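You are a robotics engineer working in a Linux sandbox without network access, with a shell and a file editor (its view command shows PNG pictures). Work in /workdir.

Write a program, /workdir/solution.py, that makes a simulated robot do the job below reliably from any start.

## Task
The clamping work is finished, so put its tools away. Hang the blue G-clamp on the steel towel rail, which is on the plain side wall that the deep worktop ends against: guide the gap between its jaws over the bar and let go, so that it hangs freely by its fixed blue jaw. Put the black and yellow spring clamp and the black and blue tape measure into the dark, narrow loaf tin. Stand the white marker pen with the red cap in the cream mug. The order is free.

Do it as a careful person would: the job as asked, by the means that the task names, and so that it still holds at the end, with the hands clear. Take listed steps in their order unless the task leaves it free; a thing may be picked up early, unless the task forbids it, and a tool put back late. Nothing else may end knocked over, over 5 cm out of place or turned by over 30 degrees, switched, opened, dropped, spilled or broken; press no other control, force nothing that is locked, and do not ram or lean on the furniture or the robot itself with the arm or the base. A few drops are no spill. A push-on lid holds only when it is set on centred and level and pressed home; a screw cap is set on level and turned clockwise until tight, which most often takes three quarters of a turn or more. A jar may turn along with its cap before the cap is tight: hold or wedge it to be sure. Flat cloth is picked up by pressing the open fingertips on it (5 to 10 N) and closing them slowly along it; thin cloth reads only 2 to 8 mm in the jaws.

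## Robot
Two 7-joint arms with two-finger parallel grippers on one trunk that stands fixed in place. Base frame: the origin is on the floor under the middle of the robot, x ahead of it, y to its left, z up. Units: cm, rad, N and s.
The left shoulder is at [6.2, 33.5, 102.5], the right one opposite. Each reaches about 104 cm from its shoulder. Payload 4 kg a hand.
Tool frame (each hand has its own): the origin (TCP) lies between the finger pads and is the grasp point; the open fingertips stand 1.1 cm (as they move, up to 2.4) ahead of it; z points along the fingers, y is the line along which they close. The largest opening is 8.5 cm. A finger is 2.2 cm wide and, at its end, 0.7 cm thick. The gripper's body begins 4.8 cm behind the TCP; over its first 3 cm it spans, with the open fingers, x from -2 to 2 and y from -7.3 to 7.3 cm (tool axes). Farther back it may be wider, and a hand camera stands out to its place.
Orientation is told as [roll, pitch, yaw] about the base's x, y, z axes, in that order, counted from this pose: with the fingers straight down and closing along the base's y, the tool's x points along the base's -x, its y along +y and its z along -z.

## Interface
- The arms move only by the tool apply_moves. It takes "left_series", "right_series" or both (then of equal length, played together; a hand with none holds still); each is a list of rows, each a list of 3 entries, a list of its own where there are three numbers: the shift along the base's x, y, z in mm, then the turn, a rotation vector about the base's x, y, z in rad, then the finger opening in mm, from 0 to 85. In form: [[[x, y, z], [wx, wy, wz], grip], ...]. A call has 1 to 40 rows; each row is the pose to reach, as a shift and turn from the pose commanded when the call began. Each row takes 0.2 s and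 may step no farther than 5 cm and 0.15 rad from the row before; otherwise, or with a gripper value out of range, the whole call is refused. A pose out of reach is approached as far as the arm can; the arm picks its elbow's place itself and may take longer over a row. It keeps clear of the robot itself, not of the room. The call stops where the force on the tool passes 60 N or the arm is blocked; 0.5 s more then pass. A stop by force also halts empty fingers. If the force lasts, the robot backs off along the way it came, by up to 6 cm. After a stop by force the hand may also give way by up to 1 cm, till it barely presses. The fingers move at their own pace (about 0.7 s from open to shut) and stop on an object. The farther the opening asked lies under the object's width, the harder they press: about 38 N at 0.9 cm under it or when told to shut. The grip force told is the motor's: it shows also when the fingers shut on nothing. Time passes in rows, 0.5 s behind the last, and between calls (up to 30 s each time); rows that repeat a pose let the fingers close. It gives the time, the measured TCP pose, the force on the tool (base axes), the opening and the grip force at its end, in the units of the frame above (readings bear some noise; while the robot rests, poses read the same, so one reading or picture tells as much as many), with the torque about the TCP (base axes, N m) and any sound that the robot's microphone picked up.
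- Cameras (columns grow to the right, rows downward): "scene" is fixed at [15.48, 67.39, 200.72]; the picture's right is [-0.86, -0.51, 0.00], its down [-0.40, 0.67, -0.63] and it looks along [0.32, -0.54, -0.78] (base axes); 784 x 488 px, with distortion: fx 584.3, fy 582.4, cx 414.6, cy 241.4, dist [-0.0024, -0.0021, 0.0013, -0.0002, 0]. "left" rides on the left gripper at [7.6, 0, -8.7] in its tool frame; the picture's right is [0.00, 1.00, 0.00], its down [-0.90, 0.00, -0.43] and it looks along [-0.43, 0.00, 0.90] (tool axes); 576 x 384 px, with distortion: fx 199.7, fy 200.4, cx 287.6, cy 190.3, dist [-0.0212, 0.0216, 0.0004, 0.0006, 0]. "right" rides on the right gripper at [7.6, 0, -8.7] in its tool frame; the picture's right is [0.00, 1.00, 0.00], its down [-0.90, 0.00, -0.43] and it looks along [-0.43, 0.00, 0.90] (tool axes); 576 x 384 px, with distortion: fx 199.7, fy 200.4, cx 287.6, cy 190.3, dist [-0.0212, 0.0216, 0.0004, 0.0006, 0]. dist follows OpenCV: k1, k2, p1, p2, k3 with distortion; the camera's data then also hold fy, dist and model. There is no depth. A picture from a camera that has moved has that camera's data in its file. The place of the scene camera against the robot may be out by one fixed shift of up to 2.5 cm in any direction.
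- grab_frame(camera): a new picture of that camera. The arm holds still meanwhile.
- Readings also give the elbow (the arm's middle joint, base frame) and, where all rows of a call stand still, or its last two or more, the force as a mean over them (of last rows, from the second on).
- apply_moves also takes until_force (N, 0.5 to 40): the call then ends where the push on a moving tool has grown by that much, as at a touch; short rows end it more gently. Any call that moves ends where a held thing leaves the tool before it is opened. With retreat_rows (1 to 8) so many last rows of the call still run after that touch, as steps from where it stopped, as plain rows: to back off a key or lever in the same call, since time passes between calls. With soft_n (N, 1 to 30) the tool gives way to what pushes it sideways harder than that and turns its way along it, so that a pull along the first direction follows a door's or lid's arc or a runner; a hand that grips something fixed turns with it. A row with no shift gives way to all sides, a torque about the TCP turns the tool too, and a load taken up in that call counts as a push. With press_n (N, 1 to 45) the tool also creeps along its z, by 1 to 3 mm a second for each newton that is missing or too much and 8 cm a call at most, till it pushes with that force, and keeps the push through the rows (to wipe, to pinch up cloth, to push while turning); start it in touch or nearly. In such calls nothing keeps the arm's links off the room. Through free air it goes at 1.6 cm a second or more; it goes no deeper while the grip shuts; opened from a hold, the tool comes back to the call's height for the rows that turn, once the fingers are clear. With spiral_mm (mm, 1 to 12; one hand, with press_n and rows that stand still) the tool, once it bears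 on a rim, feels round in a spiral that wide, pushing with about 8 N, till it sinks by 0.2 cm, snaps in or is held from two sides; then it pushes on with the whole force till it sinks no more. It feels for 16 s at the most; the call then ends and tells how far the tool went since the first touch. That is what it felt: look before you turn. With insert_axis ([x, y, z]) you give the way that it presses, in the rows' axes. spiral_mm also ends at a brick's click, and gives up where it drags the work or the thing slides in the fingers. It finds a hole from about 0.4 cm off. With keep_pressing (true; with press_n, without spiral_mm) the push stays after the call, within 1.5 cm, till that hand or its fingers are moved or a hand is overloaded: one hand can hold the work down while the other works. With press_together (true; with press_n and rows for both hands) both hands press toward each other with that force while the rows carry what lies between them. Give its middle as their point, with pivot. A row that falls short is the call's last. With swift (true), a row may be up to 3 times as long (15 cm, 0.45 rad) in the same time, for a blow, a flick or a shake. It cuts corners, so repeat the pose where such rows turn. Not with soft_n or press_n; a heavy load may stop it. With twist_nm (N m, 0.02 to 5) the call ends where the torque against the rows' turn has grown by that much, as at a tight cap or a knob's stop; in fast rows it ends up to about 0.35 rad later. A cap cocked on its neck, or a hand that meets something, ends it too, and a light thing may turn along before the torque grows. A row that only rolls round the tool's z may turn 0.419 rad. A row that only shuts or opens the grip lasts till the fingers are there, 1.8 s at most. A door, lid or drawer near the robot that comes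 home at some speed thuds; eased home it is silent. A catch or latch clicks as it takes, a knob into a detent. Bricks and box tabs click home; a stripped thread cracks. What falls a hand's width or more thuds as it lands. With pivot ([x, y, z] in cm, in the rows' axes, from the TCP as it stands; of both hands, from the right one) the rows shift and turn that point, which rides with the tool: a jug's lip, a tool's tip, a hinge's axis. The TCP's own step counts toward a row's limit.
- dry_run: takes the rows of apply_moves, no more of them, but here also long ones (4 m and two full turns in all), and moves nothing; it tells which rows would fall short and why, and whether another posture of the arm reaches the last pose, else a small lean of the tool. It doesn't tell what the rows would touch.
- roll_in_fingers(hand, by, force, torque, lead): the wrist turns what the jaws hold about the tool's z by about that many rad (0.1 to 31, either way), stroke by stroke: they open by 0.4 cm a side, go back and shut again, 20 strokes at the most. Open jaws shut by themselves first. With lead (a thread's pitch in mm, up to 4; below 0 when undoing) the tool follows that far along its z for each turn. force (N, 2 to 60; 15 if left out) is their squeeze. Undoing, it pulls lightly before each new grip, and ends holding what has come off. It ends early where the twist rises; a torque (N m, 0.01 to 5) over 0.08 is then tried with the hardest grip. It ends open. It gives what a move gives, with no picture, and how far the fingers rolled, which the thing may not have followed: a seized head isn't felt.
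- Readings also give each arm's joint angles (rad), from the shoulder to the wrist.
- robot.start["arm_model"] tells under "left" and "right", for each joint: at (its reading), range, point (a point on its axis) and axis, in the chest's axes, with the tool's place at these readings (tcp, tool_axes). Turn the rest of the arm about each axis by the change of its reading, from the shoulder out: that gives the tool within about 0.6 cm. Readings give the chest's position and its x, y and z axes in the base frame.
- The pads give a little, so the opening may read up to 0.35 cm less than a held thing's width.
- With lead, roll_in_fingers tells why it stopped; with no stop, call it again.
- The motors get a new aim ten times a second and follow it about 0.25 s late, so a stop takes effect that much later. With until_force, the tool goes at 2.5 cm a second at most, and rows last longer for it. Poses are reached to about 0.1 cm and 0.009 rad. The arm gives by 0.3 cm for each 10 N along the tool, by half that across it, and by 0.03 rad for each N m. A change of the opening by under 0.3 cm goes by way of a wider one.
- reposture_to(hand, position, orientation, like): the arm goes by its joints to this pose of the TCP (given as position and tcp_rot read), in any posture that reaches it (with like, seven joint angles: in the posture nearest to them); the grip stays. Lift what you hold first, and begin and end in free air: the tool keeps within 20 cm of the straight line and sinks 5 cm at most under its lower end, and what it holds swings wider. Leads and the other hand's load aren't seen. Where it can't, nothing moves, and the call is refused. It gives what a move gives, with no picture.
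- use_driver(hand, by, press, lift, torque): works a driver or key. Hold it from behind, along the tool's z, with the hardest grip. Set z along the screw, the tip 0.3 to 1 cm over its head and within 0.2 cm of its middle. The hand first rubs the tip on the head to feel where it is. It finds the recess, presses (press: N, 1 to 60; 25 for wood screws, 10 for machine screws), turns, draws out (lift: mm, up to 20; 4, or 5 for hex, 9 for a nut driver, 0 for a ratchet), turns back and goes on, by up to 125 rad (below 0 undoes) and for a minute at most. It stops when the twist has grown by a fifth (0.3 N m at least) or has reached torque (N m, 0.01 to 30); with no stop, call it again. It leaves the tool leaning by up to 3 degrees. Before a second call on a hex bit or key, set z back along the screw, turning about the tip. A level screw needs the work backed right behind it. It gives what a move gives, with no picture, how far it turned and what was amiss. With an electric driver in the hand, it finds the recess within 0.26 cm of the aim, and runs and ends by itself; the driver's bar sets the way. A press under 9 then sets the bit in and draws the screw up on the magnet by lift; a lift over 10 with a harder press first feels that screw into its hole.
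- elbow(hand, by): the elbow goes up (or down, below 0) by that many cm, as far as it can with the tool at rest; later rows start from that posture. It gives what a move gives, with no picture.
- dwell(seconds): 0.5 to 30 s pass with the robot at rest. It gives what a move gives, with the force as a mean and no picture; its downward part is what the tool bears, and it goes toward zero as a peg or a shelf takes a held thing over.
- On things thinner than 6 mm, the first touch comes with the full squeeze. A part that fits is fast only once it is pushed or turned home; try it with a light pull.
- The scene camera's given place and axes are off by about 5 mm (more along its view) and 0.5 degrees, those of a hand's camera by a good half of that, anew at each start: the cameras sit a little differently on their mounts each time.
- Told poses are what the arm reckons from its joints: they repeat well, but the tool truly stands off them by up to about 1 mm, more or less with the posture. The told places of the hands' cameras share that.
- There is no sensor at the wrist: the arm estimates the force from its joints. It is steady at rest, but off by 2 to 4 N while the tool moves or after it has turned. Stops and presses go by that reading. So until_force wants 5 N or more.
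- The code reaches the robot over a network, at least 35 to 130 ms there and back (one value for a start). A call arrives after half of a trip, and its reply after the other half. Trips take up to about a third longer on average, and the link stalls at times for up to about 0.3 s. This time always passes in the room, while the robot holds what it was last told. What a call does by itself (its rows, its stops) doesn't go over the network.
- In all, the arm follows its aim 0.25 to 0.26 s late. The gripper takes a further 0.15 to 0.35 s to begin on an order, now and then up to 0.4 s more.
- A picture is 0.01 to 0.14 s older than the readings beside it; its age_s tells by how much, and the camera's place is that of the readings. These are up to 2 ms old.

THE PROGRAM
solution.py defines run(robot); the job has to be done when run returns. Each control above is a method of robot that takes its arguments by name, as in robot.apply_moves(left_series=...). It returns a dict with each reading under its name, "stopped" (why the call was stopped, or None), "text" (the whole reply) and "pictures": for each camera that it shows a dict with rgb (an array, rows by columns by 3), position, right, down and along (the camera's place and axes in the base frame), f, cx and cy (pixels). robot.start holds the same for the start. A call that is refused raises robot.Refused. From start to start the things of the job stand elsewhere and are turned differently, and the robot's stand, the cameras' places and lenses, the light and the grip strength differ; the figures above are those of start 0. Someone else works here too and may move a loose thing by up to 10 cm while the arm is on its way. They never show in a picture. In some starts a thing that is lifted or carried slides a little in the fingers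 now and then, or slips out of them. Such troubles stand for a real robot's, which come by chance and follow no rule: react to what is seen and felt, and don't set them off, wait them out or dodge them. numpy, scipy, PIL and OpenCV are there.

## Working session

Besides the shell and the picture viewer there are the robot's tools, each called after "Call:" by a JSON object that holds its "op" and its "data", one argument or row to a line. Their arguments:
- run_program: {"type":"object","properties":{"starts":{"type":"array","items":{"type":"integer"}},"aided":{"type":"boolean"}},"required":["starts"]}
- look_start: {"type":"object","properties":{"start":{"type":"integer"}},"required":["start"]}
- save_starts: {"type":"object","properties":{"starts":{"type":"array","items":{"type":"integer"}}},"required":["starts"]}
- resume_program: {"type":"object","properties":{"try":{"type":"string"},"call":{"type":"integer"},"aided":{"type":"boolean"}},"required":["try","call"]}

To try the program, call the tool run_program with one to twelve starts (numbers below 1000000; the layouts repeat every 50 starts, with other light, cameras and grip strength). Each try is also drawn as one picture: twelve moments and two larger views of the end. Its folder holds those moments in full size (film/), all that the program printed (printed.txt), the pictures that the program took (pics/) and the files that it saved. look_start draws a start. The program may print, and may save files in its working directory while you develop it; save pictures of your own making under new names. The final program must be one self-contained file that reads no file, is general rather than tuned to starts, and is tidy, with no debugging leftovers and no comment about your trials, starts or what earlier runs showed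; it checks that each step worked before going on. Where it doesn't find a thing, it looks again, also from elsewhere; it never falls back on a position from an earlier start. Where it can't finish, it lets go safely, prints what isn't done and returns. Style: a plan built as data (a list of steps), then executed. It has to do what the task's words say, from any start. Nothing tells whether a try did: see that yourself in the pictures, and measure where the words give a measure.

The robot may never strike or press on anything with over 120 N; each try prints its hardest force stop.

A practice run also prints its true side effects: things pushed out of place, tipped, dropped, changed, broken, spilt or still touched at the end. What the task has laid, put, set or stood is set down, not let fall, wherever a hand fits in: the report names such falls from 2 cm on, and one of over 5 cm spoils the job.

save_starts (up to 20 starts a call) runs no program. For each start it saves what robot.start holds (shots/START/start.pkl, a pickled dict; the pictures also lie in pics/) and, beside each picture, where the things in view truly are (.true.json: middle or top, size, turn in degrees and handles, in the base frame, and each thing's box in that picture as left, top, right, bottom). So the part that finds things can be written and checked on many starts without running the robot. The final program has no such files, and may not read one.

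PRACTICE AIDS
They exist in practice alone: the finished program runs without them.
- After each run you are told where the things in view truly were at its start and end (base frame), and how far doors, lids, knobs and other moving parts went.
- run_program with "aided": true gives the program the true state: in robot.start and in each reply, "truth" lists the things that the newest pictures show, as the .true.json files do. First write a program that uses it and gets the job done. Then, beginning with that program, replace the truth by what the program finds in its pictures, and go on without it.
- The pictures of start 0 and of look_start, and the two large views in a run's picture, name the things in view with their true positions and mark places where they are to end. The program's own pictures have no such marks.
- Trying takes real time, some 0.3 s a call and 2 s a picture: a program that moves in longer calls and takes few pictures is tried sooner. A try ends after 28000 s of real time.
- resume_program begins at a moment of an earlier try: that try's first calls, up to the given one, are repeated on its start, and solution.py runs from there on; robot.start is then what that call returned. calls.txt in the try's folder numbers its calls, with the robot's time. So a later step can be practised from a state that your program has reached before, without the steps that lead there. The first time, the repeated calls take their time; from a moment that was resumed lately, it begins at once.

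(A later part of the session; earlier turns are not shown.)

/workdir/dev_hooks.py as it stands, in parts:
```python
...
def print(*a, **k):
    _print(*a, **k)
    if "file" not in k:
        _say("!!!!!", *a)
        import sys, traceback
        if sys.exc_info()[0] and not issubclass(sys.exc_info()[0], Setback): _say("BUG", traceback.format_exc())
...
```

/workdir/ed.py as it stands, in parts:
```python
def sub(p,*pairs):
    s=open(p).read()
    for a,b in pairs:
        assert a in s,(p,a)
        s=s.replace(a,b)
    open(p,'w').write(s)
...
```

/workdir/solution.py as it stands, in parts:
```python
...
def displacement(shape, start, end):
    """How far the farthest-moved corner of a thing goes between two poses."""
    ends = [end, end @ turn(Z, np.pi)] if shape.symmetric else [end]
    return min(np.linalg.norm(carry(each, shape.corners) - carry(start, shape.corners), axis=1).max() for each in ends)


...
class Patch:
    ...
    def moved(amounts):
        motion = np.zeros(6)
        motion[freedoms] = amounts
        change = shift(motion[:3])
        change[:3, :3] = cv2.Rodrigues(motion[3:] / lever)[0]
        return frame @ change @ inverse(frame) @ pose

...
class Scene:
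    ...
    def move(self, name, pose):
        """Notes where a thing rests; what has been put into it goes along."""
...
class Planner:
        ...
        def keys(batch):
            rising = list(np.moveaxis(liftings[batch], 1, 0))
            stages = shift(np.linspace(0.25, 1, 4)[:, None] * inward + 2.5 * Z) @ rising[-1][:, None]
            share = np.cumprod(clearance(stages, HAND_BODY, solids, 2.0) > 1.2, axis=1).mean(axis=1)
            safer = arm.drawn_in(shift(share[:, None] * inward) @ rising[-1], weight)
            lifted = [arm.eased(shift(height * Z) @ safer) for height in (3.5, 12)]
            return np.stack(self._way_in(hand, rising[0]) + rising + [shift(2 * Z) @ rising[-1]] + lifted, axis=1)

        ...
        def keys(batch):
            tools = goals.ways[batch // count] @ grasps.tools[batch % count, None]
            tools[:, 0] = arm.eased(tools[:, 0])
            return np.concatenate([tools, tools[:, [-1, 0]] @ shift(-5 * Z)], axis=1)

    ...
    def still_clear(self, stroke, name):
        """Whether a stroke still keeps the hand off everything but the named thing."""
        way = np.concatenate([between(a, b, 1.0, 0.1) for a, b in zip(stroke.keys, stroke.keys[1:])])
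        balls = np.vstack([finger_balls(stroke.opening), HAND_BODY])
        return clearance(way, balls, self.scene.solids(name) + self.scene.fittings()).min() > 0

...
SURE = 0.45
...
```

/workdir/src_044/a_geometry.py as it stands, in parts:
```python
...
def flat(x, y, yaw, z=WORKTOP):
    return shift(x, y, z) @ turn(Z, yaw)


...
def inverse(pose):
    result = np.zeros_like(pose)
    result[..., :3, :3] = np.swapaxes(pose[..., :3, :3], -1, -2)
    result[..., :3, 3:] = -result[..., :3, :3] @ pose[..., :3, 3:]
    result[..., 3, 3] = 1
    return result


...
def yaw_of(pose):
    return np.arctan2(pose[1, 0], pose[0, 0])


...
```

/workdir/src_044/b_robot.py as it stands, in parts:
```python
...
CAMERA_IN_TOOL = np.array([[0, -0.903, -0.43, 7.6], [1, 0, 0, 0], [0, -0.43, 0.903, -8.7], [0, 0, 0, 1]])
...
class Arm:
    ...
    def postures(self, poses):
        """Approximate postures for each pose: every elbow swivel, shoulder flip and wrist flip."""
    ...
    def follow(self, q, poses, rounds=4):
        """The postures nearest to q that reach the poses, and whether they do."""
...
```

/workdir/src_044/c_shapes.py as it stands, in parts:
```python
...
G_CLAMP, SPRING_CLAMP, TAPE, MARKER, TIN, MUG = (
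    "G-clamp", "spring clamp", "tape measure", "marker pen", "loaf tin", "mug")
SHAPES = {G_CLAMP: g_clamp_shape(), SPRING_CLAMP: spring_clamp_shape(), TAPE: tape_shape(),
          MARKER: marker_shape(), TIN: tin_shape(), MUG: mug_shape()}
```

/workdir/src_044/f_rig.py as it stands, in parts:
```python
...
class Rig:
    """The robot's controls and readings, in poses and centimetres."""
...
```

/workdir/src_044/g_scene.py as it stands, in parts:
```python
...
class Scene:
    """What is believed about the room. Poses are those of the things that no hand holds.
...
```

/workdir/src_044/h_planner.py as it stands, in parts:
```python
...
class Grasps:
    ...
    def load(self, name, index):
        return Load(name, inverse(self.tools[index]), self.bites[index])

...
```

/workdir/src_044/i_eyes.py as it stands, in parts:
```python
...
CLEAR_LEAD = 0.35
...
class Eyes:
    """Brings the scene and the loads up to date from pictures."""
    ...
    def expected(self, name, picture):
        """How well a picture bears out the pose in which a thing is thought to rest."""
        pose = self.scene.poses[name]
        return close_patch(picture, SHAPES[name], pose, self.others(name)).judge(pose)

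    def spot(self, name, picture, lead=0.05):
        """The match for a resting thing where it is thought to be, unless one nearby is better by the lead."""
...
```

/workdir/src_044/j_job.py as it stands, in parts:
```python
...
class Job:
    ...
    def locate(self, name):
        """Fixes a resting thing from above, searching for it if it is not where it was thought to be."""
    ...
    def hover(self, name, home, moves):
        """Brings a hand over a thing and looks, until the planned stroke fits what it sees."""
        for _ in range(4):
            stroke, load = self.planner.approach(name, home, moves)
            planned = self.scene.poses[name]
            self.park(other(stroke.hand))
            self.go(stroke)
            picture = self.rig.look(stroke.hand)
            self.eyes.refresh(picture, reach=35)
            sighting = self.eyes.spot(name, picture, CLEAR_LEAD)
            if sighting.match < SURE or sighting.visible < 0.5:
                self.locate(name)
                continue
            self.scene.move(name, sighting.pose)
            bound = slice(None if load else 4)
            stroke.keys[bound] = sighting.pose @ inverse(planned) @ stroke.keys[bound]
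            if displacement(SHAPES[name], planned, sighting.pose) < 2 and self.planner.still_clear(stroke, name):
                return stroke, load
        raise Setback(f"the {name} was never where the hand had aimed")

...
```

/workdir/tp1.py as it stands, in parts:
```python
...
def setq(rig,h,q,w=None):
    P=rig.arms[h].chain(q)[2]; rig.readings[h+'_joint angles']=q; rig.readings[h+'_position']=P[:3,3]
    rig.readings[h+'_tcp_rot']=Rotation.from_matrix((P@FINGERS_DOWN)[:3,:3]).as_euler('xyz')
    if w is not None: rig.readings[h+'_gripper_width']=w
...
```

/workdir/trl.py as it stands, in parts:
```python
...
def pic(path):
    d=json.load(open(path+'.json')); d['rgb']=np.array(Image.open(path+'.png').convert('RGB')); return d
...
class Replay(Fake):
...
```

View /workdir/view/a.png

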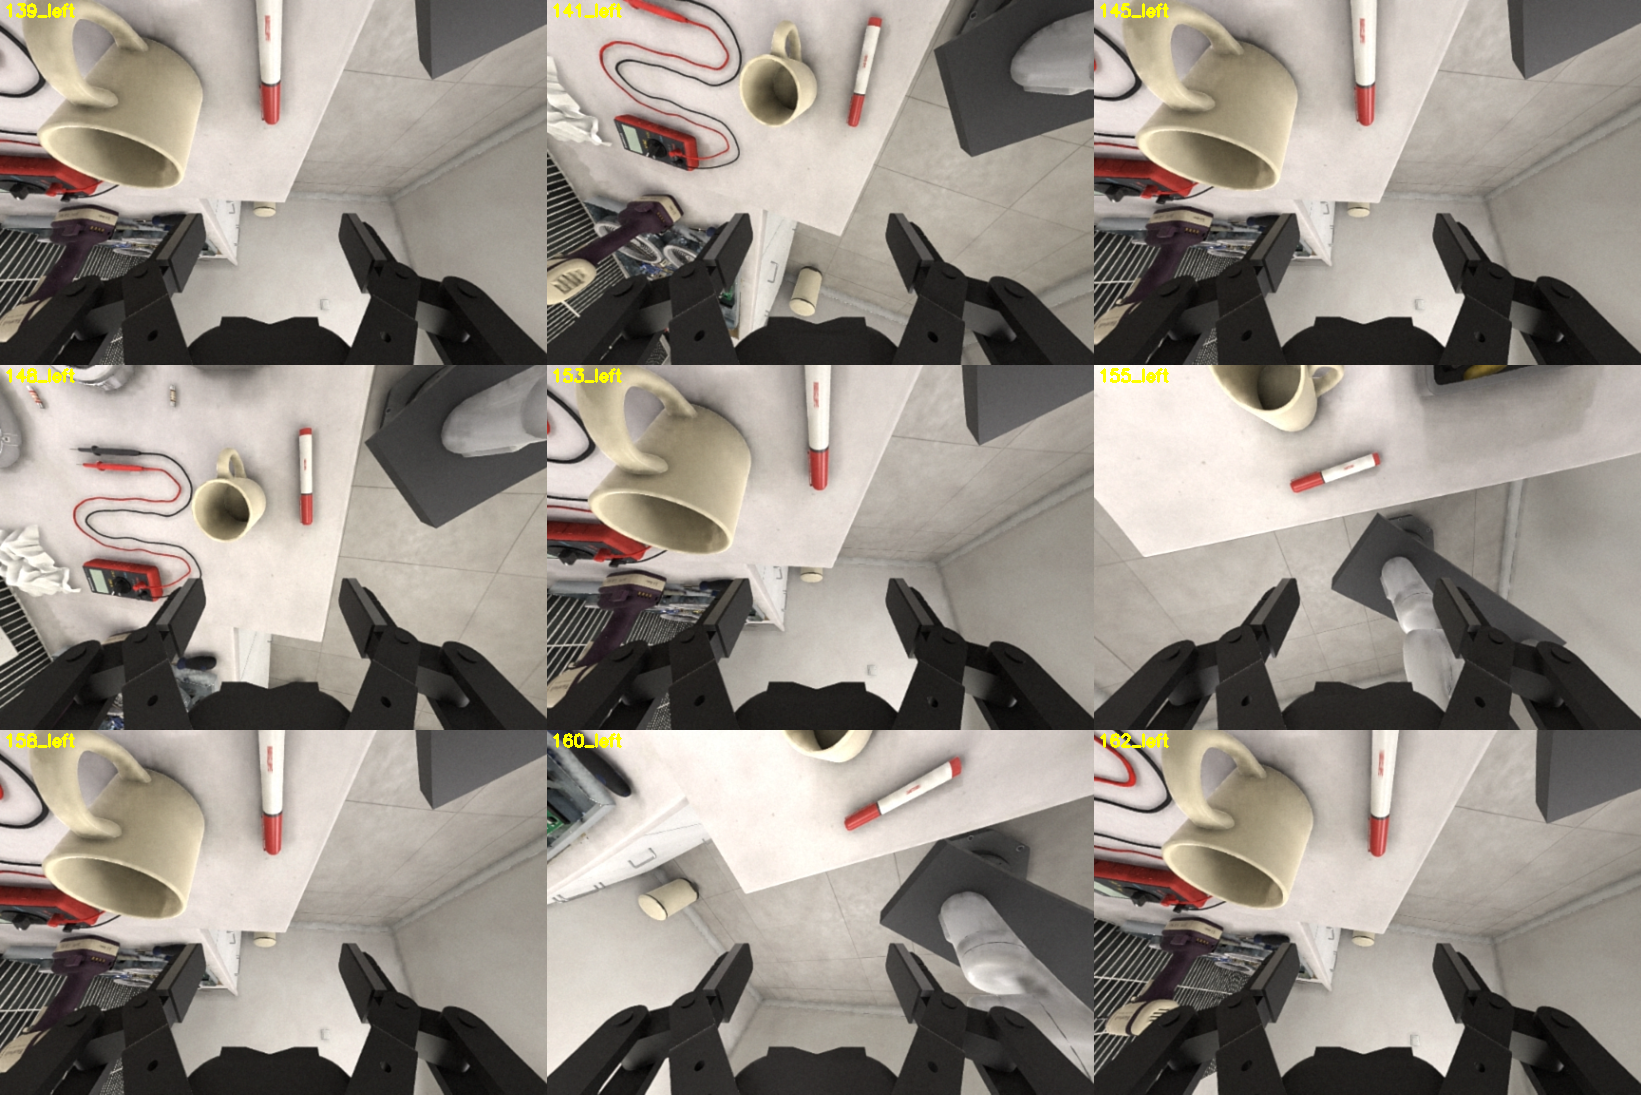

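```bash
cd /workdir && cat > t425.py <<'EOF'
from trl import *
d,T=load(25); rb=Replay(d); rig=Rig(rb); sc=Scene(); eyes=Eyes(rig,sc)
sc.poses={MARKER:flat(19.4,61.2,np.radians(142),90)@SHAPES[MARKER].rests[0], MUG:flat(23.7,70.9,np.radians(-44),90)}
def look(f):
    rb.next=pic('runs/044_start425/pics/'+f); cam=f.split('_')[1]
    C=np.eye(4); C[:3,:3]=np.array([rb.next['right'],rb.next['down'],rb.next['along']]).T; C[:3,3]=rb.next['position']
    tool=C@inverse(CAMERA_IN_TOOL); arm=rig.arms[cam]; Q=arm.postures(tool[None])[0]; q=Q[6]; q=arm.follow(q,tool,8)[0]; setq(rig,cam,q,8.5)
    return rig.look(cam),tool
for f in ('141_left','139_left','145_left','148_left','153_left','162_left'):
    p,tool=look(f); s=eyes.spot(MARKER,p,CLEAR_LEAD); e=eyes.expected(MARKER,p)
    print(f,'lean %d'%np.degrees(np.arccos(-tool[2,2])),s.pose[:3,3],'yaw%d'%np.degrees(yaw_of(s.pose)),'m%.2f v%.2f o%.2f'%(s.match,s.visible,s.outline),'| exp m%.2f v%.2f'%(e.match,e.visible))
    if f=='141_left': sc.poses[MARKER]=s.pose
EOF
python t425.py; sed -n 1,400p runs/044_start419/calls.txt | awk '{printf "%s:%s:%s ", $1,$2,substr($4,1,5)}' | cut -c2200-4200; cat src/f_rig.py | sed -n 60,138p
```

```text
141_left lean 13 [19.24 61.09 90.9 ] yaw141 m0.87 v0.98 o0.68 | exp m0.81 v0.98
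139_left lean 36 [19.27 61.25 90.9 ] yaw142 m0.85 v0.39 o0.36 | exp m0.79 v0.41
145_left lean 36 [19.41 61.16 90.9 ] yaw142 m0.84 v0.39 o0.35 | exp m0.79 v0.41
148_left lean 9 [19.32 61.08 90.9 ] yaw142 m0.88 v0.98 o0.68 | exp m0.87 v0.98
153_left lean 36 [19.27 61.25 90.9 ] yaw142 m0.87 v0.40 o0.38 | exp m0.80 v0.41
162_left lean 36 [19.31 61.17 90.9 ] yaw141 m0.86 v0.40 o0.39 | exp m0.83 v0.40
apply 148:366.0:apply 149:367.2:apply 150:368.5:apply 151:369.7:apply 152:370.9:apply 153:372.4:apply 154:374.8:apply 155:376.7:repos 156:376.9:grab_ 157:387.3:repos 158:389.3:repos 159:391.9:repos 160:394.6:repos 161:397.2:repos 162:397.3:grab_ 163:400.1:apply 164:403.7:apply 165:403.8:grab_ 166:407.6:apply 167:409.0:apply 168:415.4:apply 169:417.2:apply 170:417.4:grab_ 171:422.3:repos 172:425.5:repos 173:428.3:repos 174:430.0:repos 175:431.5:repos 176:431.7:grab_ 177:431.8:grab_ 178:433.7:apply 179:437.7:apply 180:439.7:apply 181:441.2:apply 182:443.2:apply 183:447.0:repos 184:449.9:repos 185:450.1:grab_ 186:453.4:repos 187:454.9:repos 188:457.8:repos 189:460.7:repos 190:464.2:repos 191:466.8:repos 192:468.2:dwell 193:470.4:repos 194:470.5:grab_ 195:474.6:apply 196:477.4:repos 197:479.6:repos 198:483.6:repos 199:487.7:repos 200:489.5:repos 201:492.1:repos 202:494.5:repos 203:494.7:grab_ 204:494.8:grab_ 205:498.6:repos 206:501.0:repos 207:501.1:grab_ 208:504.0:apply 209:506.4:repos 210:508.7:repos 211:508.9:grab_ 212:509.0:grab_ 213:511.8:apply 214:513.3:apply 215:517.2:apply 216:518.9:apply 217:521.1:apply 218:522.9:apply 219:525.9:repos 220:529.1:repos 221:532.3:repos 222:535.4:repos 223:535.6:grab_ 224:541.2:apply 225:543.1:repos 226:546.8:repos 227:549.5:repos 228:553.0:repos 229:555.3:repos 230:556.9:repos 231:558.3:repos 232:559.4:repos 233:559.6:grab_ 234:559.8:grab_ 235:561.5:apply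 236:565.4:apply 237:567.5:apply 238:569.2:apply 239:571.2:apply 240:573.6:repos 241:576.0:repos 242:576.1:grab_ 243:581.1:repos 244:583.9:repos 245:586.8:repos 246:590.5:repos 247:593.3:repos 248:595.7:repos 249:598.0:repos 250:600.3:repos 251:600.5:grab_ 252:600.6:grab_ 253:602.2:apply 254:604.3:apply 255:607.7:apply 256:610.8:apply 257:612.2:dwell 258:613.7:apply 259:616.7:apply 260:618.5:apply 261:622.1:repos 262:624.5:repos 263:627.9:repos 264:628.0:grab_ 265:631.3:repos 266:634.5:repos 267:637.6:repos 268:640.8:repos 
        data = dict(self.robot.grab_frame(camera=camera)["pictures"][camera])
        if camera == "scene":
            data["position"] = data["position"] + self.scene_shift
        balls = [self.arms[hand].balls(self.joints(hand)) for hand in HANDS]
        balls += [carry_balls(self.tool(hand), hand_outline(self.opening(hand))) for hand in HANDS]
        if masking_loads:
            balls += [carry_balls(self.held(hand), SHAPES[load.name].balls + [0, 0, 0, 0.7])
                      for hand, load in self.loads.items()]
        return Picture(data, np.vstack(balls))

    def _call(self, control, **arguments):
        """Uses a control and tells whether it was stopped; notices a load that is gone."""
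        try:
            reply = getattr(self.robot, control)(**arguments)
        except self.robot.Refused as refusal:
            raise Refusal(f"the robot refused a move ({refusal})") from refusal
        self.readings.update(reply)
        if reply["stopped"] and self.loads:
            self.readings.update(self.robot.dwell(seconds=0.8))
        for hand, load in list(self.loads.items()):
            if self.opening(hand) < 0.6:
                pose = self.held(hand)
                del self.loads[hand]
                self.set_grip(hand, 2.0)
                raise Dropped(load.name, pose)
        return bool(reply["stopped"])

    def set_grip(self, hand, opening):
        if opening != self.grips[hand]:
            self.grips[hand] = opening
            self._call("apply_moves", **{f"{hand}_series": [[[0, 0, 0], [0, 0, 0], 10 * opening]] * 2})

    def slide(self, hand, poses, step=2.0, touch=None):
        """Moves in straight lines through the poses and tells whether a touch of so many newtons ended it."""
        start = self.tool(hand)
        way = np.concatenate([between(a, b, step, 0.08) for a, b in zip([start, *poses], poses)])
        offsets, vectors = twist(start, way)
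        rows = [[(10 * offset).tolist(), vector.tolist(), 10 * self.grips[hand]]
                for offset, vector in zip(offsets, vectors)]
        stopped = self._call("apply_moves", **{f"{hand}_series": rows}, **({"until_force": touch} if touch else {}))
        if not (stopped and touch):
            self._expect(hand, poses[-1])
        return stopped

    def swing(self, hand, postures, end):
        """Goes by the joints through the postures, in pieces short enough to keep to the checked way."""
        arm, way = self.arms[hand], []
        for a, b in zip(postures, postures[1:]):
            distance = apart(*arm.chain(np.array([a, b]))[2])[0]
            way += list(np.linspace(a, b, 2 + int(max(abs(b - a).max() / 1.0, distance / 30)))[1:])
        while way:
            origin, posture = self.tool(hand), self.joints(hand)
            pose = arm.chain(way[0])[2] if way[1:] else end
            try:
                if self._reposture(hand, pose, way[0]):
                    self._reposture(hand, origin, posture)
                    raise Setback(f"the {hand} arm was stopped on its way and went back")
            except Refusal:
                if abs(way[0] - posture).max() > 0.15:
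                    way.insert(0, (posture + way[0]) / 2)
                    continue
                self.slide(hand, [pose])
            self._expect(hand, pose)
            del way[0]

    def _reposture(self, hand, pose, posture):
        m = pose @ FINGERS_DOWN
        angles = [np.arctan2(m[2, 1], m[2, 2]), np.arctan2(-m[2, 0], np.hypot(m[0, 0], m[1, 0])), yaw_of(m)]
        return self._call("reposture_to", hand=hand, position=pose[:3, 3].tolist(),
                          orientation=[float(angle) for angle in angles], like=posture.tolist())

    def _expect(self, hand, pose):
        """Makes sure that a hand is at a pose, giving it a moment to settle."""
        for _ in range(3):
            distance, angle = apart(self.tool(hand), pose)
            if distance < 1.2 and angle < 0.1:
                return
            self._call("dwell", seconds=0.8)
        raise Blocked(f"the {hand} hand ended {distance:.1f} cm and {angle:.2f} rad off its aim")
```

View /workdir/runs/044_start419/film.png

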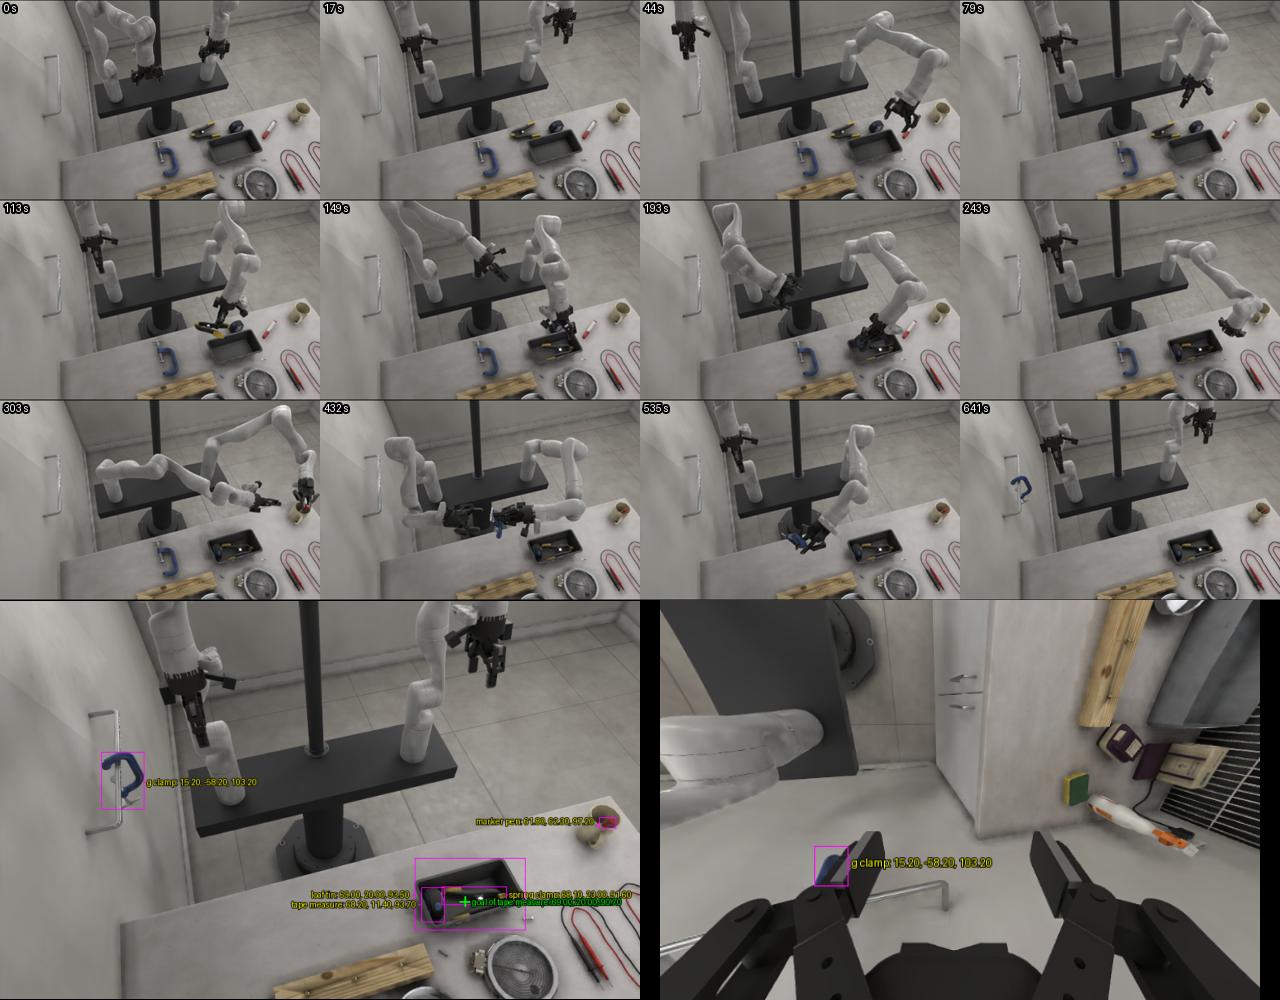

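```bash
cd /workdir && cat > p20.py <<'EOF'
from ed import *
sub('src/j_job.py',
('''        """Brings a hand over a thing and looks, until the planned stroke fits what it sees."""
        for _ in range(4):
''','''        """Brings a hand over a thing and looks, until the planned stroke fits what it sees.

        A poor view from there is let pass once a look from elsewhere has shown that the thing has not moved.
        """
        shape, unmoved = SHAPES[name], False
        for _ in range(4):
'''),
('''            if sighting.match < SURE or sighting.visible < 0.5:
                self.locate(name)
                continue
            self.scene.move(name, sighting.pose)
            bound = slice(None if load else 4)
            stroke.keys[bound] = sighting.pose @ inverse(planned) @ stroke.keys[bound]
            if displacement(SHAPES[name], planned, sighting.pose) < 2 and self.planner.still_clear(stroke, name):
''','''            if sighting.match >= SURE and sighting.visible >= 0.5:
                self.scene.move(name, sighting.pose)
            elif not unmoved:
                self.locate(name)
                unmoved = displacement(shape, planned, self.scene.poses[name]) < 2
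                continue
            found, bound = self.scene.poses[name], slice(None if load else 4)
            stroke.keys[bound] = found @ inverse(planned) @ stroke.keys[bound]
            if displacement(shape, planned, found) < 2 and self.planner.still_clear(stroke, name):
'''))
EOF
python p20.py && ./build.sh && python lint.py | grep -v "unused local"; awk 'length>120' solution.py | wc -l; diff sol_044.txt solution.py
```

```text
2615 solution.py
[]
0
2362c2362,2366
<         """Brings a hand over a thing and looks, until the planned stroke fits what it sees."""
---
>         """Brings a hand over a thing and looks, until the planned stroke fits what it sees.
> 
>         A poor view from there is let pass once a look from elsewhere has shown that the thing has not moved.
>         """
>         shape, unmoved = SHAPES[name], False
2371c2375,2377
<             if sighting.match < SURE or sighting.visible < 0.5:
---
>             if sighting.match >= SURE and sighting.visible >= 0.5:
>                 self.scene.move(name, sighting.pose)
>             elif not unmoved:
2372a2379
>                 unmoved = displacement(shape, planned, self.scene.poses[name]) < 2
2374,2377c2381,2383
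<             self.scene.move(name, sighting.pose)
<             bound = slice(None if load else 4)
<             stroke.keys[bound] = sighting.pose @ inverse(planned) @ stroke.keys[bound]
<             if displacement(SHAPES[name], planned, sighting.pose) < 2 and self.planner.still_clear(stroke, name):
---
>             found, bound = self.scene.poses[name], slice(None if load else 4)
>             stroke.keys[bound] = found @ inverse(planned) @ stroke.keys[bound]
>             if displacement(shape, planned, found) < 2 and self.planner.still_clear(stroke, name):
```

Call:
{"op": "run_program", "data": {
  "starts": [425]
}}

```text
start 425: the program ran to its end; ended at 485 s after 222 calls; force stops 0; side effects: none; picture: runs/045_start425/film.png
truly, at the start (base frame, cm): spring clamp middle [46.6, 35.1, 91.2], turned 145.0 degrees; loaf tin middle [45.2, 52.3, 93.5], turned -45.0 degrees; tape measure middle [30.6, 50.6, 93.3], turned -78.0 degrees; marker pen middle [19.4, 61.2, 90.9], turned 142.0 degrees; mug top [23.7, 70.9, 90.7], turned -44.0 degrees; g clamp middle [65.5, 21.3, 91.3], turned 136.0 degrees; towel rail top [61.9, -40.6, 110.7], turned -45.0 degrees; mug middle [24.9, 69.7, 94.7], turned -44.0 degrees; 13 amp fuse middle [41.6, 68.2, 90.3], turned 35.0 degrees; flat bit middle [60.0, 52.6, 90.3], turned -5.0 degrees; left batten screw middle [68.9, 44.9, 93.2], turned -45.0 degrees; scorched heating element middle [56.3, 68.4, 91.4], turned -75.0 degrees
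truly, at the end (base frame, cm): spring clamp middle [49.1, 52.2, 91.6], turned -44.0 degrees; loaf tin middle [45.2, 52.3, 93.5], turned -45.0 degrees; tape measure middle [38.7, 58.4, 93.7], turned -135.0 degrees; marker pen middle [23.5, 71.4, 97.4], turned -84.0 degrees; g clamp middle [54.8, -48.8, 103.2], turned -86.0 degrees; towel rail top [61.9, -40.6, 110.7], turned -45.0 degrees
truly, parts that move: spare battery release button turns from 0 (shut) to 14 (open) degrees: -0 at the start, -0 to -0 on the way, -0 at the end; meter dial turns from 0 (shut) to 165 (open) degrees: 0 at the start, 0 to 0 on the way, 0 at the end; top tool drawer slides from 0 (shut) to 420 (open) mm: 0 at the start, 0 to 0 on the way, 0 at the end; spray bottle trigger turns from 0 (shut) to 20 (open) degrees: -0 at the start, -0 to -0 on the way, -0 at the end
All the tools are put away.
```

Call:
{"op": "run_program", "data": {
  "starts": [426,427,428,429,430,431,432,433,434,435,436,437]
}}

```text
start 426: the program ran to its end; ended at 427 s after 182 calls; force stops 0; side effects: none; picture: runs/046_start426/film.png
truly, at the start (base frame, cm): spring clamp middle [55.0, 33.6, 91.2], turned -45.0 degrees; loaf tin middle [55.9, 48.8, 93.5], turned -45.0 degrees; tape measure middle [37.3, 48.7, 93.3], turned 114.0 degrees; marker pen middle [22.1, 66.3, 90.9], turned 27.0 degrees; g clamp middle [66.4, 23.5, 91.3], turned 46.0 degrees; towel rail top [72.5, -44.2, 110.7], turned -45.0 degrees; mug middle [36.4, 67.3, 94.7], turned -141.0 degrees; 13 amp fuse middle [52.2, 64.7, 90.3], turned 35.0 degrees
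truly, at the end (base frame, cm): spring clamp middle [53.8, 49.8, 91.6], turned 126.0 degrees; loaf tin middle [55.9, 48.8, 93.5], turned -45.0 degrees; tape measure middle [62.6, 43.3, 93.7], turned 50.0 degrees; marker pen middle [39.0, 67.3, 97.2], turned -36.0 degrees; g clamp middle [65.9, -51.6, 103.2], turned -70.0 degrees; towel rail top [72.5, -44.2, 110.7], turned -45.0 degrees
truly, parts that move: spare battery release button turns from 0 (shut) to 14 (open) degrees: -0 at the start, -0 to -0 on the way, -0 at the end; meter dial turns from 0 (shut) to 165 (open) degrees: 0 at the start, 0 to 0 on the way, 0 at the end; top tool drawer slides from 0 (shut) to 420 (open) mm: 0 at the start, 0 to 0 on the way, 0 at the end; second tool drawer slides from 0 (shut) to 420 (open) mm: 0 at the start, 0 to 0 on the way, 0 at the end; cleaning cupboard left door turns from 0 (shut) to 100 (open) degrees: 0 at the start, 0 to 0 on the way, 0 at the end; spray bottle trigger turns from 0 (shut) to 20 (open) degrees: -0 at the start, -0 to -0 on the way, -0 at the end
All the tools are put away.

start 427: the program ran to its end; ended at 453 s after 192 calls; force stops 0; side effects: none; picture: runs/046_start427/film.png
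truly, at the start (base frame, cm): spring clamp middle [48.9, 40.1, 91.2], turned 134.0 degrees; loaf tin middle [48.8, 55.9, 93.5], turned -45.0 degrees; tape measure middle [49.2, 31.7, 93.3], turned 134.0 degrees; marker pen middle [32.8, 75.8, 90.9], turned 122.0 degrees; mug top [11.9, 72.8, 90.7], turned -41.0 degrees; g clamp middle [67.9, 25.0, 91.3], turned -177.0 degrees; towel rail top [65.4, -37.1, 110.7], turned -45.0 degrees; 13 amp fuse middle [45.1, 71.7, 90.3], turned 35.0 degrees; mug middle [13.2, 71.7, 94.7], turned -41.0 degrees
truly, at the end (base frame, cm): spring clamp middle [52.3, 56.2, 91.6], turned -44.0 degrees; loaf tin middle [49.0, 56.0, 93.5], turned -44.0 degrees; tape measure middle [43.0, 62.5, 93.7], turned 45.0 degrees; marker pen middle [12.0, 72.7, 97.4], turned 154.0 degrees; mug top [11.9, 72.8, 90.7], turned -41.0 degrees; g clamp middle [57.8, -45.5, 103.2], turned -15.0 degrees; towel rail top [65.4, -37.1, 110.7], turned -45.0 degrees
truly, parts that move: spare battery release button turns from 0 (shut) to 14 (open) degrees: -0 at the start, -0 to -0 on the way, -0 at the end; top tool drawer slides from 0 (shut) to 420 (open) mm: 0 at the start, 0 to 0 on the way, 0 at the end; meter dial turns from 0 (shut) to 165 (open) degrees: 0 at the start, 0 to 0 on the way, 0 at the end; spray bottle trigger turns from 0 (shut) to 20 (open) degrees: -0 at the start, -0 to -0 on the way, -0 at the end
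All the tools are put away.

start 428: the program ran to its end; ended at 438 s after 175 calls; force stops 0; side effects: none; picture: runs/046_start428/film.png
truly, at the start (base frame, cm): spring clamp middle [44.4, 44.2, 91.2], turned -45.0 degrees; loaf tin middle [45.3, 59.4, 93.5], turned -45.0 degrees; tape measure middle [29.0, 51.1, 93.3], turned 132.0 degrees; marker pen middle [23.1, 69.7, 90.9], turned 57.0 degrees; g clamp middle [65.1, 31.9, 91.3], turned 65.0 degrees; towel rail top [61.9, -33.6, 110.7], turned -45.0 degrees; flat bit middle [60.1, 59.7, 90.3], turned -5.0 degrees; left batten screw middle [68.9, 52.0, 93.2], turned -45.0 degrees
truly, at the end (base frame, cm): spring clamp middle [42.0, 60.8, 91.6], turned 130.0 degrees; loaf tin middle [45.0, 59.6, 93.5], turned -45.0 degrees; tape measure middle [50.4, 53.1, 93.7], turned 43.0 degrees; marker pen middle [7.7, 76.0, 97.4], turned 169.0 degrees; g clamp middle [66.6, -29.5, 103.2], turned -79.0 degrees; towel rail top [61.9, -33.6, 110.7], turned -45.0 degrees
truly, parts that move: top tool drawer slides from 0 (shut) to 420 (open) mm: 0 at the start, 0 to 0 on the way, 0 at the end; cleaning cupboard left door turns from 0 (shut) to 100 (open) degrees: 0 at the start, 0 to 0 on the way, 0 at the end; meter dial turns from 0 (shut) to 165 (open) degrees: 0 at the start, 0 to 0 on the way, 0 at the end; spare battery release button turns from 0 (shut) to 14 (open) degrees: -0 at the start, -0 to -0 on the way, -0 at the end
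put the spring clamp into the loaf tin: the spring clamp is no longer where it was
All the tools are put away.

start 429: the program ran to its end; ended at 423 s after 194 calls; force stops 0; side effects: none; picture: runs/046_start429/film.png
truly, at the start (base frame, cm): spring clamp middle [52.7, 4.9, 91.2], turned -90.0 degrees; loaf tin middle [64.0, 15.0, 93.5], turned -90.0 degrees; tape measure middle [49.3, 19.0, 93.3], turned -90.0 degrees; marker pen middle [57.8, 41.5, 90.9], turned 177.0 degrees; mug top [63.3, 52.5, 90.7], turned -2.0 degrees; g clamp middle [54.7, -17.4, 91.3], turned 79.0 degrees; towel rail top [10.0, -62.5, 110.7], turned -90.0 degrees
truly, at the end (base frame, cm): spring clamp middle [62.4, 12.4, 91.7], turned 85.0 degrees; loaf tin middle [64.0, 15.0, 93.5], turned -90.0 degrees; tape measure middle [63.3, 22.1, 93.7], turned -177.0 degrees; marker pen middle [62.7, 51.9, 97.4], turned -152.0 degrees; mug top [63.3, 52.5, 90.7], turned -2.0 degrees; g clamp middle [10.5, -62.9, 103.2], turned -66.0 degrees; towel rail top [10.0, -62.5, 110.7], turned -90.0 degrees
truly, parts that move: spare battery release button turns from 0 (shut) to 14 (open) degrees: -0 at the start, -0 to -0 on the way, -0 at the end; meter dial turns from 0 (shut) to 165 (open) degrees: 0 at the start, 0 to 0 on the way, 0 at the end; top tool drawer slides from 0 (shut) to 420 (open) mm: 0 at the start, 0 to 0 on the way, 0 at the end; spray bottle trigger turns from 0 (shut) to 20 (open) degrees: -0 at the start, -0 to -0 on the way, -0 at the end
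stand the marker pen in the mug: the marker pen is no longer where it was
All the tools are put away.

start 430: the program ran to its end; ended at 390 s after 168 calls; force stops 0; side effects: none; picture: runs/046_start430/film.png
truly, at the start (base frame, cm): spring clamp middle [62.7, -10.2, 91.2], turned -90.0 degrees; loaf tin middle [74.0, 0.0, 93.5], turned -90.0 degrees; tape measure middle [60.4, 9.1, 93.3], turned -167.0 degrees; marker pen middle [64.7, 33.1, 90.9], turned 91.0 degrees; mug top [58.2, 18.4, 90.7], turned -7.0 degrees; g clamp middle [65.0, -33.3, 91.3], turned 176.0 degrees; towel rail top [20.0, -77.5, 110.7], turned -90.0 degrees; mug middle [60.0, 18.2, 94.7], turned -7.0 degrees
truly, at the end (base frame, cm): spring clamp middle [72.6, 3.0, 91.6], turned 86.0 degrees; loaf tin middle [74.0, 0.0, 93.5], turned -90.0 degrees; tape measure middle [74.4, -8.5, 93.7], turned 178.0 degrees; marker pen middle [58.0, 18.1, 97.4], turned 63.0 degrees; mug top [58.2, 18.4, 90.7], turned -7.0 degrees; g clamp middle [20.5, -78.2, 103.2], turned -102.0 degrees; towel rail top [20.0, -77.5, 110.7], turned -90.0 degrees
truly, parts that move: spare battery release button turns from 0 (shut) to 14 (open) degrees: -0 at the start, -0 to -0 on the way, -0 at the end; top tool drawer slides from 0 (shut) to 420 (open) mm: 0 at the start, 0 to 0 on the way, 0 at the end; second tool drawer slides from 0 (shut) to 420 (open) mm: 0 at the start, 0 to 0 on the way, 0 at the end; meter dial turns from 0 (shut) to 165 (open) degrees: 0 at the start, 0 to 0 on the way, 0 at the end; spray bottle trigger turns from 0 (shut) to 20 (open) degrees: -0 at the start, -0 to -0 on the way, -0 at the end
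All the tools are put away.

start 431: the program ran to its end; ended at 425 s after 195 calls; force stops 0; side effects: none; picture: runs/046_start431/film.png
truly, at the start (base frame, cm): spring clamp middle [62.1, 19.5, 91.2], turned -45.0 degrees; loaf tin middle [62.9, 34.7, 93.5], turned -45.0 degrees; tape measure middle [45.6, 28.3, 93.3], turned 132.0 degrees; marker pen middle [41.2, 40.4, 90.9], turned -54.0 degrees; mug top [35.5, 58.8, 90.7], turned 64.0 degrees; g clamp middle [84.3, 2.4, 91.3], turned 171.0 degrees; towel rail top [79.6, -58.3, 110.7], turned -45.0 degrees; mug middle [36.3, 60.4, 94.7], turned 64.0 degrees; 13 amp fuse middle [59.3, 50.5, 90.3], turned 35.0 degrees
truly, at the end (base frame, cm): spring clamp middle [62.9, 37.6, 91.6], turned -47.0 degrees; loaf tin middle [63.0, 34.9, 93.5], turned -46.0 degrees; tape measure middle [67.8, 28.5, 93.7], turned -137.0 degrees; marker pen middle [36.6, 57.7, 97.2], turned -41.0 degrees; mug top [35.5, 58.8, 90.7], turned 64.0 degrees; g clamp middle [79.5, -59.0, 103.2], turned -60.0 degrees; towel rail top [79.6, -58.3, 110.7], turned -45.0 degrees
truly, parts that move: top tool drawer slides from 0 (shut) to 420 (open) mm: 0 at the start, 0 to 0 on the way, 0 at the end; spare battery release button turns from 0 (shut) to 14 (open) degrees: -0 at the start, -0 to -0 on the way, -0 at the end; meter dial turns from 0 (shut) to 165 (open) degrees: 0 at the start, 0 to 0 on the way, 0 at the end; second tool drawer slides from 0 (shut) to 420 (open) mm: 0 at the start, 0 to 0 on the way, 0 at the end
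All the tools are put away.

start 432: the program ran to its end; ended at 426 s after 186 calls; force stops 0; side effects: none; picture: runs/046_start432/film.png
truly, at the start (base frame, cm): spring clamp middle [62.7, -5.1, 91.2], turned -90.0 degrees; loaf tin middle [74.0, 5.0, 93.5], turned -90.0 degrees; tape measure middle [58.5, 14.9, 93.3], turned 16.0 degrees; marker pen middle [71.4, 30.5, 90.9], turned 177.0 degrees; mug top [66.4, 44.9, 90.7], turned 101.0 degrees; g clamp middle [65.3, -23.5, 91.3], turned -177.0 degrees; towel rail top [20.0, -72.5, 110.7], turned -90.0 degrees
truly, at the end (base frame, cm): spring clamp middle [72.1, 7.6, 91.6], turned 80.0 degrees; loaf tin middle [72.8, 4.5, 93.5], turned -91.0 degrees; tape measure middle [72.2, -4.5, 93.7], turned -2.0 degrees; marker pen middle [66.6, 44.7, 97.4], turned 64.0 degrees; mug top [66.4, 44.9, 90.7], turned 101.0 degrees; g clamp middle [20.0, -73.0, 103.2], turned -92.0 degrees; towel rail top [20.0, -72.5, 110.7], turned -90.0 degrees
truly, parts that move: spare battery release button turns from 0 (shut) to 14 (open) degrees: -0 at the start, -0 to -0 on the way, -0 at the end; meter dial turns from 0 (shut) to 165 (open) degrees: 0 at the start, 0 to 0 on the way, 0 at the end; top tool drawer slides from 0 (shut) to 420 (open) mm: 0 at the start, 0 to 0 on the way, 0 at the end; second tool drawer slides from 0 (shut) to 420 (open) mm: 0 at the start, 0 to 0 on the way, 0 at the end
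put the spring clamp into the loaf tin: the left hand met something 2.6 cm before its aim
All the tools are put away.

start 433: the program ran to its end; ended at 456 s after 190 calls; force stops 0; side effects: none; picture: runs/046_start433/film.png
truly, at the start (base frame, cm): spring clamp middle [70.3, 26.0, 91.2], turned -47.0 degrees; loaf tin middle [70.0, 41.7, 93.5], turned -45.0 degrees; tape measure middle [53.4, 38.6, 93.3], turned 135.0 degrees; marker pen middle [35.8, 51.1, 90.9], turned 127.0 degrees; mug top [46.3, 58.6, 90.7], turned -126.0 degrees; g clamp middle [88.7, 17.3, 91.3], turned -157.0 degrees; towel rail top [86.6, -51.3, 110.7], turned -45.0 degrees; mug middle [45.3, 57.2, 94.7], turned -126.0 degrees
truly, at the end (base frame, cm): spring clamp middle [74.0, 41.1, 91.6], turned -44.0 degrees; loaf tin middle [70.3, 41.6, 93.5], turned -45.0 degrees; tape measure middle [65.7, 46.0, 93.7], turned 45.0 degrees; marker pen middle [46.8, 58.1, 97.4], turned 87.0 degrees; mug top [46.3, 58.6, 90.7], turned -126.0 degrees; g clamp middle [86.6, -52.0, 103.2], turned -45.0 degrees; towel rail top [86.6, -51.3, 110.7], turned -45.0 degrees
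truly, parts that move: top tool drawer slides from 0 (shut) to 420 (open) mm: 0 at the start, 0 to 0 on the way, 0 at the end; second tool drawer slides from 0 (shut) to 420 (open) mm: 0 at the start, 0 to 0 on the way, 0 at the end; spare battery release button turns from 0 (shut) to 14 (open) degrees: -0 at the start, -0 to -0 on the way, -0 at the end; cleaning cupboard left door turns from 0 (shut) to 100 (open) degrees: 0 at the start, 0 to 0 on the way, 0 at the end
All the tools are put away.

start 434: the program ran to its end; ended at 434 s after 192 calls; force stops 0; side effects: none; picture: runs/046_start434/film.png
truly, at the start (base frame, cm): spring clamp middle [64.9, 33.8, 91.2], turned -160.0 degrees; loaf tin middle [55.8, 55.9, 93.5], turned -45.0 degrees; tape measure middle [26.0, 66.3, 93.3], turned 22.0 degrees; marker pen middle [24.8, 81.7, 90.9], turned -6.0 degrees; mug top [38.6, 72.7, 90.7], turned 134.0 degrees; g clamp middle [80.9, 20.5, 91.3], turned 123.0 degrees; towel rail top [72.5, -37.1, 110.7], turned -45.0 degrees
truly, at the end (base frame, cm): spring clamp middle [59.6, 56.0, 91.6], turned -41.0 degrees; loaf tin middle [55.7, 55.7, 93.5], turned -45.0 degrees; tape measure middle [49.9, 62.1, 93.7], turned -133.0 degrees; marker pen middle [40.4, 72.0, 97.3], turned -26.0 degrees; g clamp middle [66.7, -43.7, 103.3], turned -174.0 degrees; towel rail top [72.5, -37.1, 110.7], turned -45.0 degrees
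truly, parts that move: spare battery release button turns from 0 (shut) to 14 (open) degrees: -0 at the start, -0 to -0 on the way, -0 at the end; meter dial turns from 0 (shut) to 165 (open) degrees: 0 at the start, 0 to 0 on the way, 0 at the end; top tool drawer slides from 0 (shut) to 420 (open) mm: 0 at the start, 0 to 0 on the way, 0 at the end; spray bottle trigger turns from 0 (shut) to 20 (open) degrees: -0 at the start, -0 to -0 on the way, -0 at the end
All the tools are put away.

start 435: the program ran to its end; ended at 400 s after 170 calls; force stops 0; side effects: none; picture: runs/046_start435/film.png
truly, at the start (base frame, cm): spring clamp middle [51.5, 44.2, 91.2], turned -45.0 degrees; loaf tin middle [52.3, 59.4, 93.5], turned -45.0 degrees; tape measure middle [38.7, 56.5, 93.3], turned -173.0 degrees; marker pen middle [22.0, 80.0, 90.9], turned 19.0 degrees; mug top [28.4, 70.5, 90.7], turned -43.0 degrees; g clamp middle [72.3, 28.1, 91.3], turned 145.0 degrees; towel rail top [68.9, -33.6, 110.7], turned -45.0 degrees; mug middle [29.7, 69.3, 94.7], turned -43.0 degrees; 13 amp fuse middle [48.7, 75.3, 90.3], turned 35.0 degrees
truly, at the end (base frame, cm): spring clamp middle [49.5, 61.0, 91.6], turned 130.0 degrees; loaf tin middle [52.7, 59.8, 93.5], turned -47.0 degrees; tape measure middle [56.9, 54.1, 93.7], turned 43.0 degrees; marker pen middle [30.2, 70.2, 97.3], turned 0.0 degrees; g clamp middle [77.0, -26.2, 103.2], turned -76.0 degrees; towel rail top [68.9, -33.6, 110.7], turned -45.0 degrees
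truly, parts that move: spare battery release button turns from 0 (shut) to 14 (open) degrees: -0 at the start, -0 to -0 on the way, -0 at the end; spray bottle trigger turns from 0 (shut) to 20 (open) degrees: -0 at the start, -0 to -0 on the way, -0 at the end; top tool drawer slides from 0 (shut) to 420 (open) mm: 0 at the start, 0 to 0 on the way, 0 at the end; second tool drawer slides from 0 (shut) to 420 (open) mm: 0 at the start, 0 to 0 on the way, 0 at the end
All the tools are put away.

start 436: the program ran to its end; ended at 595 s after 248 calls; force stops 0; side effects: none; picture: runs/046_start436/film.png
truly, at the start (base frame, cm): spring clamp middle [55.0, 26.6, 91.2], turned -45.0 degrees; loaf tin middle [55.9, 41.7, 93.5], turned -45.0 degrees; tape measure middle [42.8, 38.2, 93.3], turned -176.0 degrees; marker pen middle [29.1, 48.6, 90.9], turned -52.0 degrees; g clamp middle [75.7, 8.3, 91.3], turned 52.0 degrees; towel rail top [72.5, -51.3, 110.7], turned -45.0 degrees; mug middle [33.9, 60.2, 94.7], turned -179.0 degrees; 13 amp fuse middle [52.2, 57.6, 90.3], turned 35.0 degrees; flat bit middle [70.7, 42.0, 90.3], turned -5.0 degrees; scorched heating element middle [66.9, 57.7, 91.4], turned -75.0 degrees
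truly, at the end (base frame, cm): spring clamp middle [59.5, 41.0, 91.6], turned -50.0 degrees; loaf tin middle [56.3, 42.1, 93.5], turned -46.0 degrees; tape measure middle [51.4, 47.3, 93.7], turned 46.0 degrees; marker pen middle [35.8, 60.1, 97.4], turned -12.0 degrees; g clamp middle [68.8, -55.7, 103.2], turned -35.0 degrees; towel rail top [72.5, -51.3, 110.7], turned -45.0 degrees
truly, parts that move: spare battery release button turns from 0 (shut) to 14 (open) degrees: -0 at the start, -0 to -0 on the way, -0 at the end; meter dial turns from 0 (shut) to 165 (open) degrees: 0 at the start, 0 to 0 on the way, 0 at the end; top tool drawer slides from 0 (shut) to 420 (open) mm: 0 at the start, 0 to 0 on the way, 0 at the end
hang the G-clamp on the towel rail: the right hand has no way to the towel rail in this grasp
hang the G-clamp on the towel rail: the left hand ended 1.4 cm and 0.01 rad off its aim
All the tools are put away.

start 437: the program ran to its end; ended at 380 s after 161 calls; force stops 0; side effects: none; picture: runs/046_start437/film.png
truly, at the start (base frame, cm): spring clamp middle [62.1, 19.5, 91.2], turned -45.0 degrees; loaf tin middle [62.9, 34.7, 93.5], turned -45.0 degrees; tape measure middle [52.0, 29.4, 93.3], turned 166.0 degrees; marker pen middle [41.3, 36.4, 90.9], turned 88.0 degrees; mug top [31.9, 58.3, 90.7], turned 102.0 degrees; g clamp middle [82.3, 5.7, 91.3], turned 111.0 degrees; towel rail top [79.6, -58.3, 110.7], turned -45.0 degrees; mug middle [31.5, 60.1, 94.7], turned 102.0 degrees; 13 amp fuse middle [59.3, 50.5, 90.3], turned 35.0 degrees
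truly, at the end (base frame, cm): spring clamp middle [65.6, 34.4, 91.6], turned -51.0 degrees; loaf tin middle [63.3, 35.0, 93.5], turned -45.0 degrees; tape measure middle [57.2, 41.2, 93.7], turned -133.0 degrees; marker pen middle [31.6, 58.5, 97.4], turned 125.0 degrees; g clamp middle [84.3, -54.5, 103.2], turned -80.0 degrees; towel rail top [79.6, -58.3, 110.7], turned -45.0 degrees; mug middle [31.5, 60.1, 94.7], turned 102.0 degrees
truly, parts that move: spare battery release button turns from 0 (shut) to 14 (open) degrees: -0 at the start, -0 to -0 on the way, -0 at the end; top tool drawer slides from 0 (shut) to 420 (open) mm: 0 at the start, 0 to 0 on the way, 0 at the end; second tool drawer slides from 0 (shut) to 420 (open) mm: 0 at the start, 0 to 0 on the way, 0 at the end; meter dial turns from 0 (shut) to 165 (open) degrees: 0 at the start, 0 to 0 on the way, 0 at the end; spray bottle trigger turns from 0 (shut) to 20 (open) degrees: -0 at the start, -0 to -0 on the way, -0 at the end
All the tools are put away.
```

```bash
cd /workdir && cp solution.py sol_046.txt && cp -r src src_046 && python - <<'EOF'
import cv2, numpy as np
for k,group in enumerate((range(426,432),range(432,438))):
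    ims=[]
    for s in group:
        im=cv2.imread(f'runs/046_start{s}/film.png')[600:,:640].copy(); cv2.putText(im,str(s),(5,25),0,0.9,(0,0,255),2); ims.append(im)
    cv2.imwrite(f'view/end{k}.png',np.vstack([np.hstack(ims[:3]),np.hstack(ims[3:])]))
EOF
ls runs/046_start428/pics | grep png | tail -12 | tr '\n' ' '; grep -n -i "start\b\|trial\|debug\|print(" solution.py | head -30
```

```text
150_right.png 151_scene.png 156_left.png 157_right.png 158_scene.png 163_left.png 168_left.png 171_left.png 177_left.png 187_left.png 188_right.png 200_left.png 119:def twist(start, end):
121:    rotation = end[..., :3, :3] @ np.swapaxes(start[..., :3, :3], -1, -2)
123:    return end[..., :3, 3] - start[..., :3, 3], vector.reshape(rotation.shape[:-1])
132:def between(start, end, step, angle_step):
133:    """Evenly spaced poses after start, up to and including end."""
134:    offset, vector = twist(start, end)
137:    return shift(share * offset) @ about(start[:3, 3], share * vector) @ start
405:def rod(colour, start, end, width, height=None):
407:    start, end = np.array(start, float), np.array(end, float)
408:    along = unit(end - start)
410:    pose = shift((start + end) / 2)
412:    half = np.array([np.linalg.norm(end - start), width, height or width]) / 2
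475:def displacement(shape, start, end):
478:    return min(np.linalg.norm(carry(each, shape.corners) - carry(start, shape.corners), axis=1).max() for each in ends)
930:        self.robot, self.readings = robot, dict(robot.start)
931:        chest = np.array(robot.start["chest position"], float)
932:        self.arms = {hand: Arm(robot.start["arm_model"][hand], chest) for hand in HANDS}
1001:        start = self.tool(hand)
1002:        way = np.concatenate([between(a, b, step, 0.08) for a, b in zip([start, *poses], poses)])
1003:        offsets, vectors = twist(start, way)
1197:        start, end = ((inverse(self.bench) @ each)[..., 0, 3] - self.lane for each in (pose, motions[:, -1] @ pose))
1199:        fair = (end > min(start, -3)) & (end < max(start, 4)) & (lengths < self.length - 1)
1936:        arm, start, burden = self.rig.arms[hand], self.rig.joints(hand), self.rig.burden(hand)
1948:        ends = np.array([start, goal])
1957:        if 0 < effort(start, goal) < np.linalg.norm(goal - start) + 0.5:
1981:        """Random postures about a way: drawn toward the open air, to just above its start or to just before its end.
2199:                print(f"{step.title}: {setback}")
2413:        hand, (_, _, start, *way, _) = stroke.hand, stroke.keys
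2415:        self.feel(hand, start, leeway=0.7, step=0.4)
2424:            self.scene.move(name, shift((start - way[0])[2, 3] * Z) @ self.rig.tool(hand) @ inverse(start) @ pose)
```

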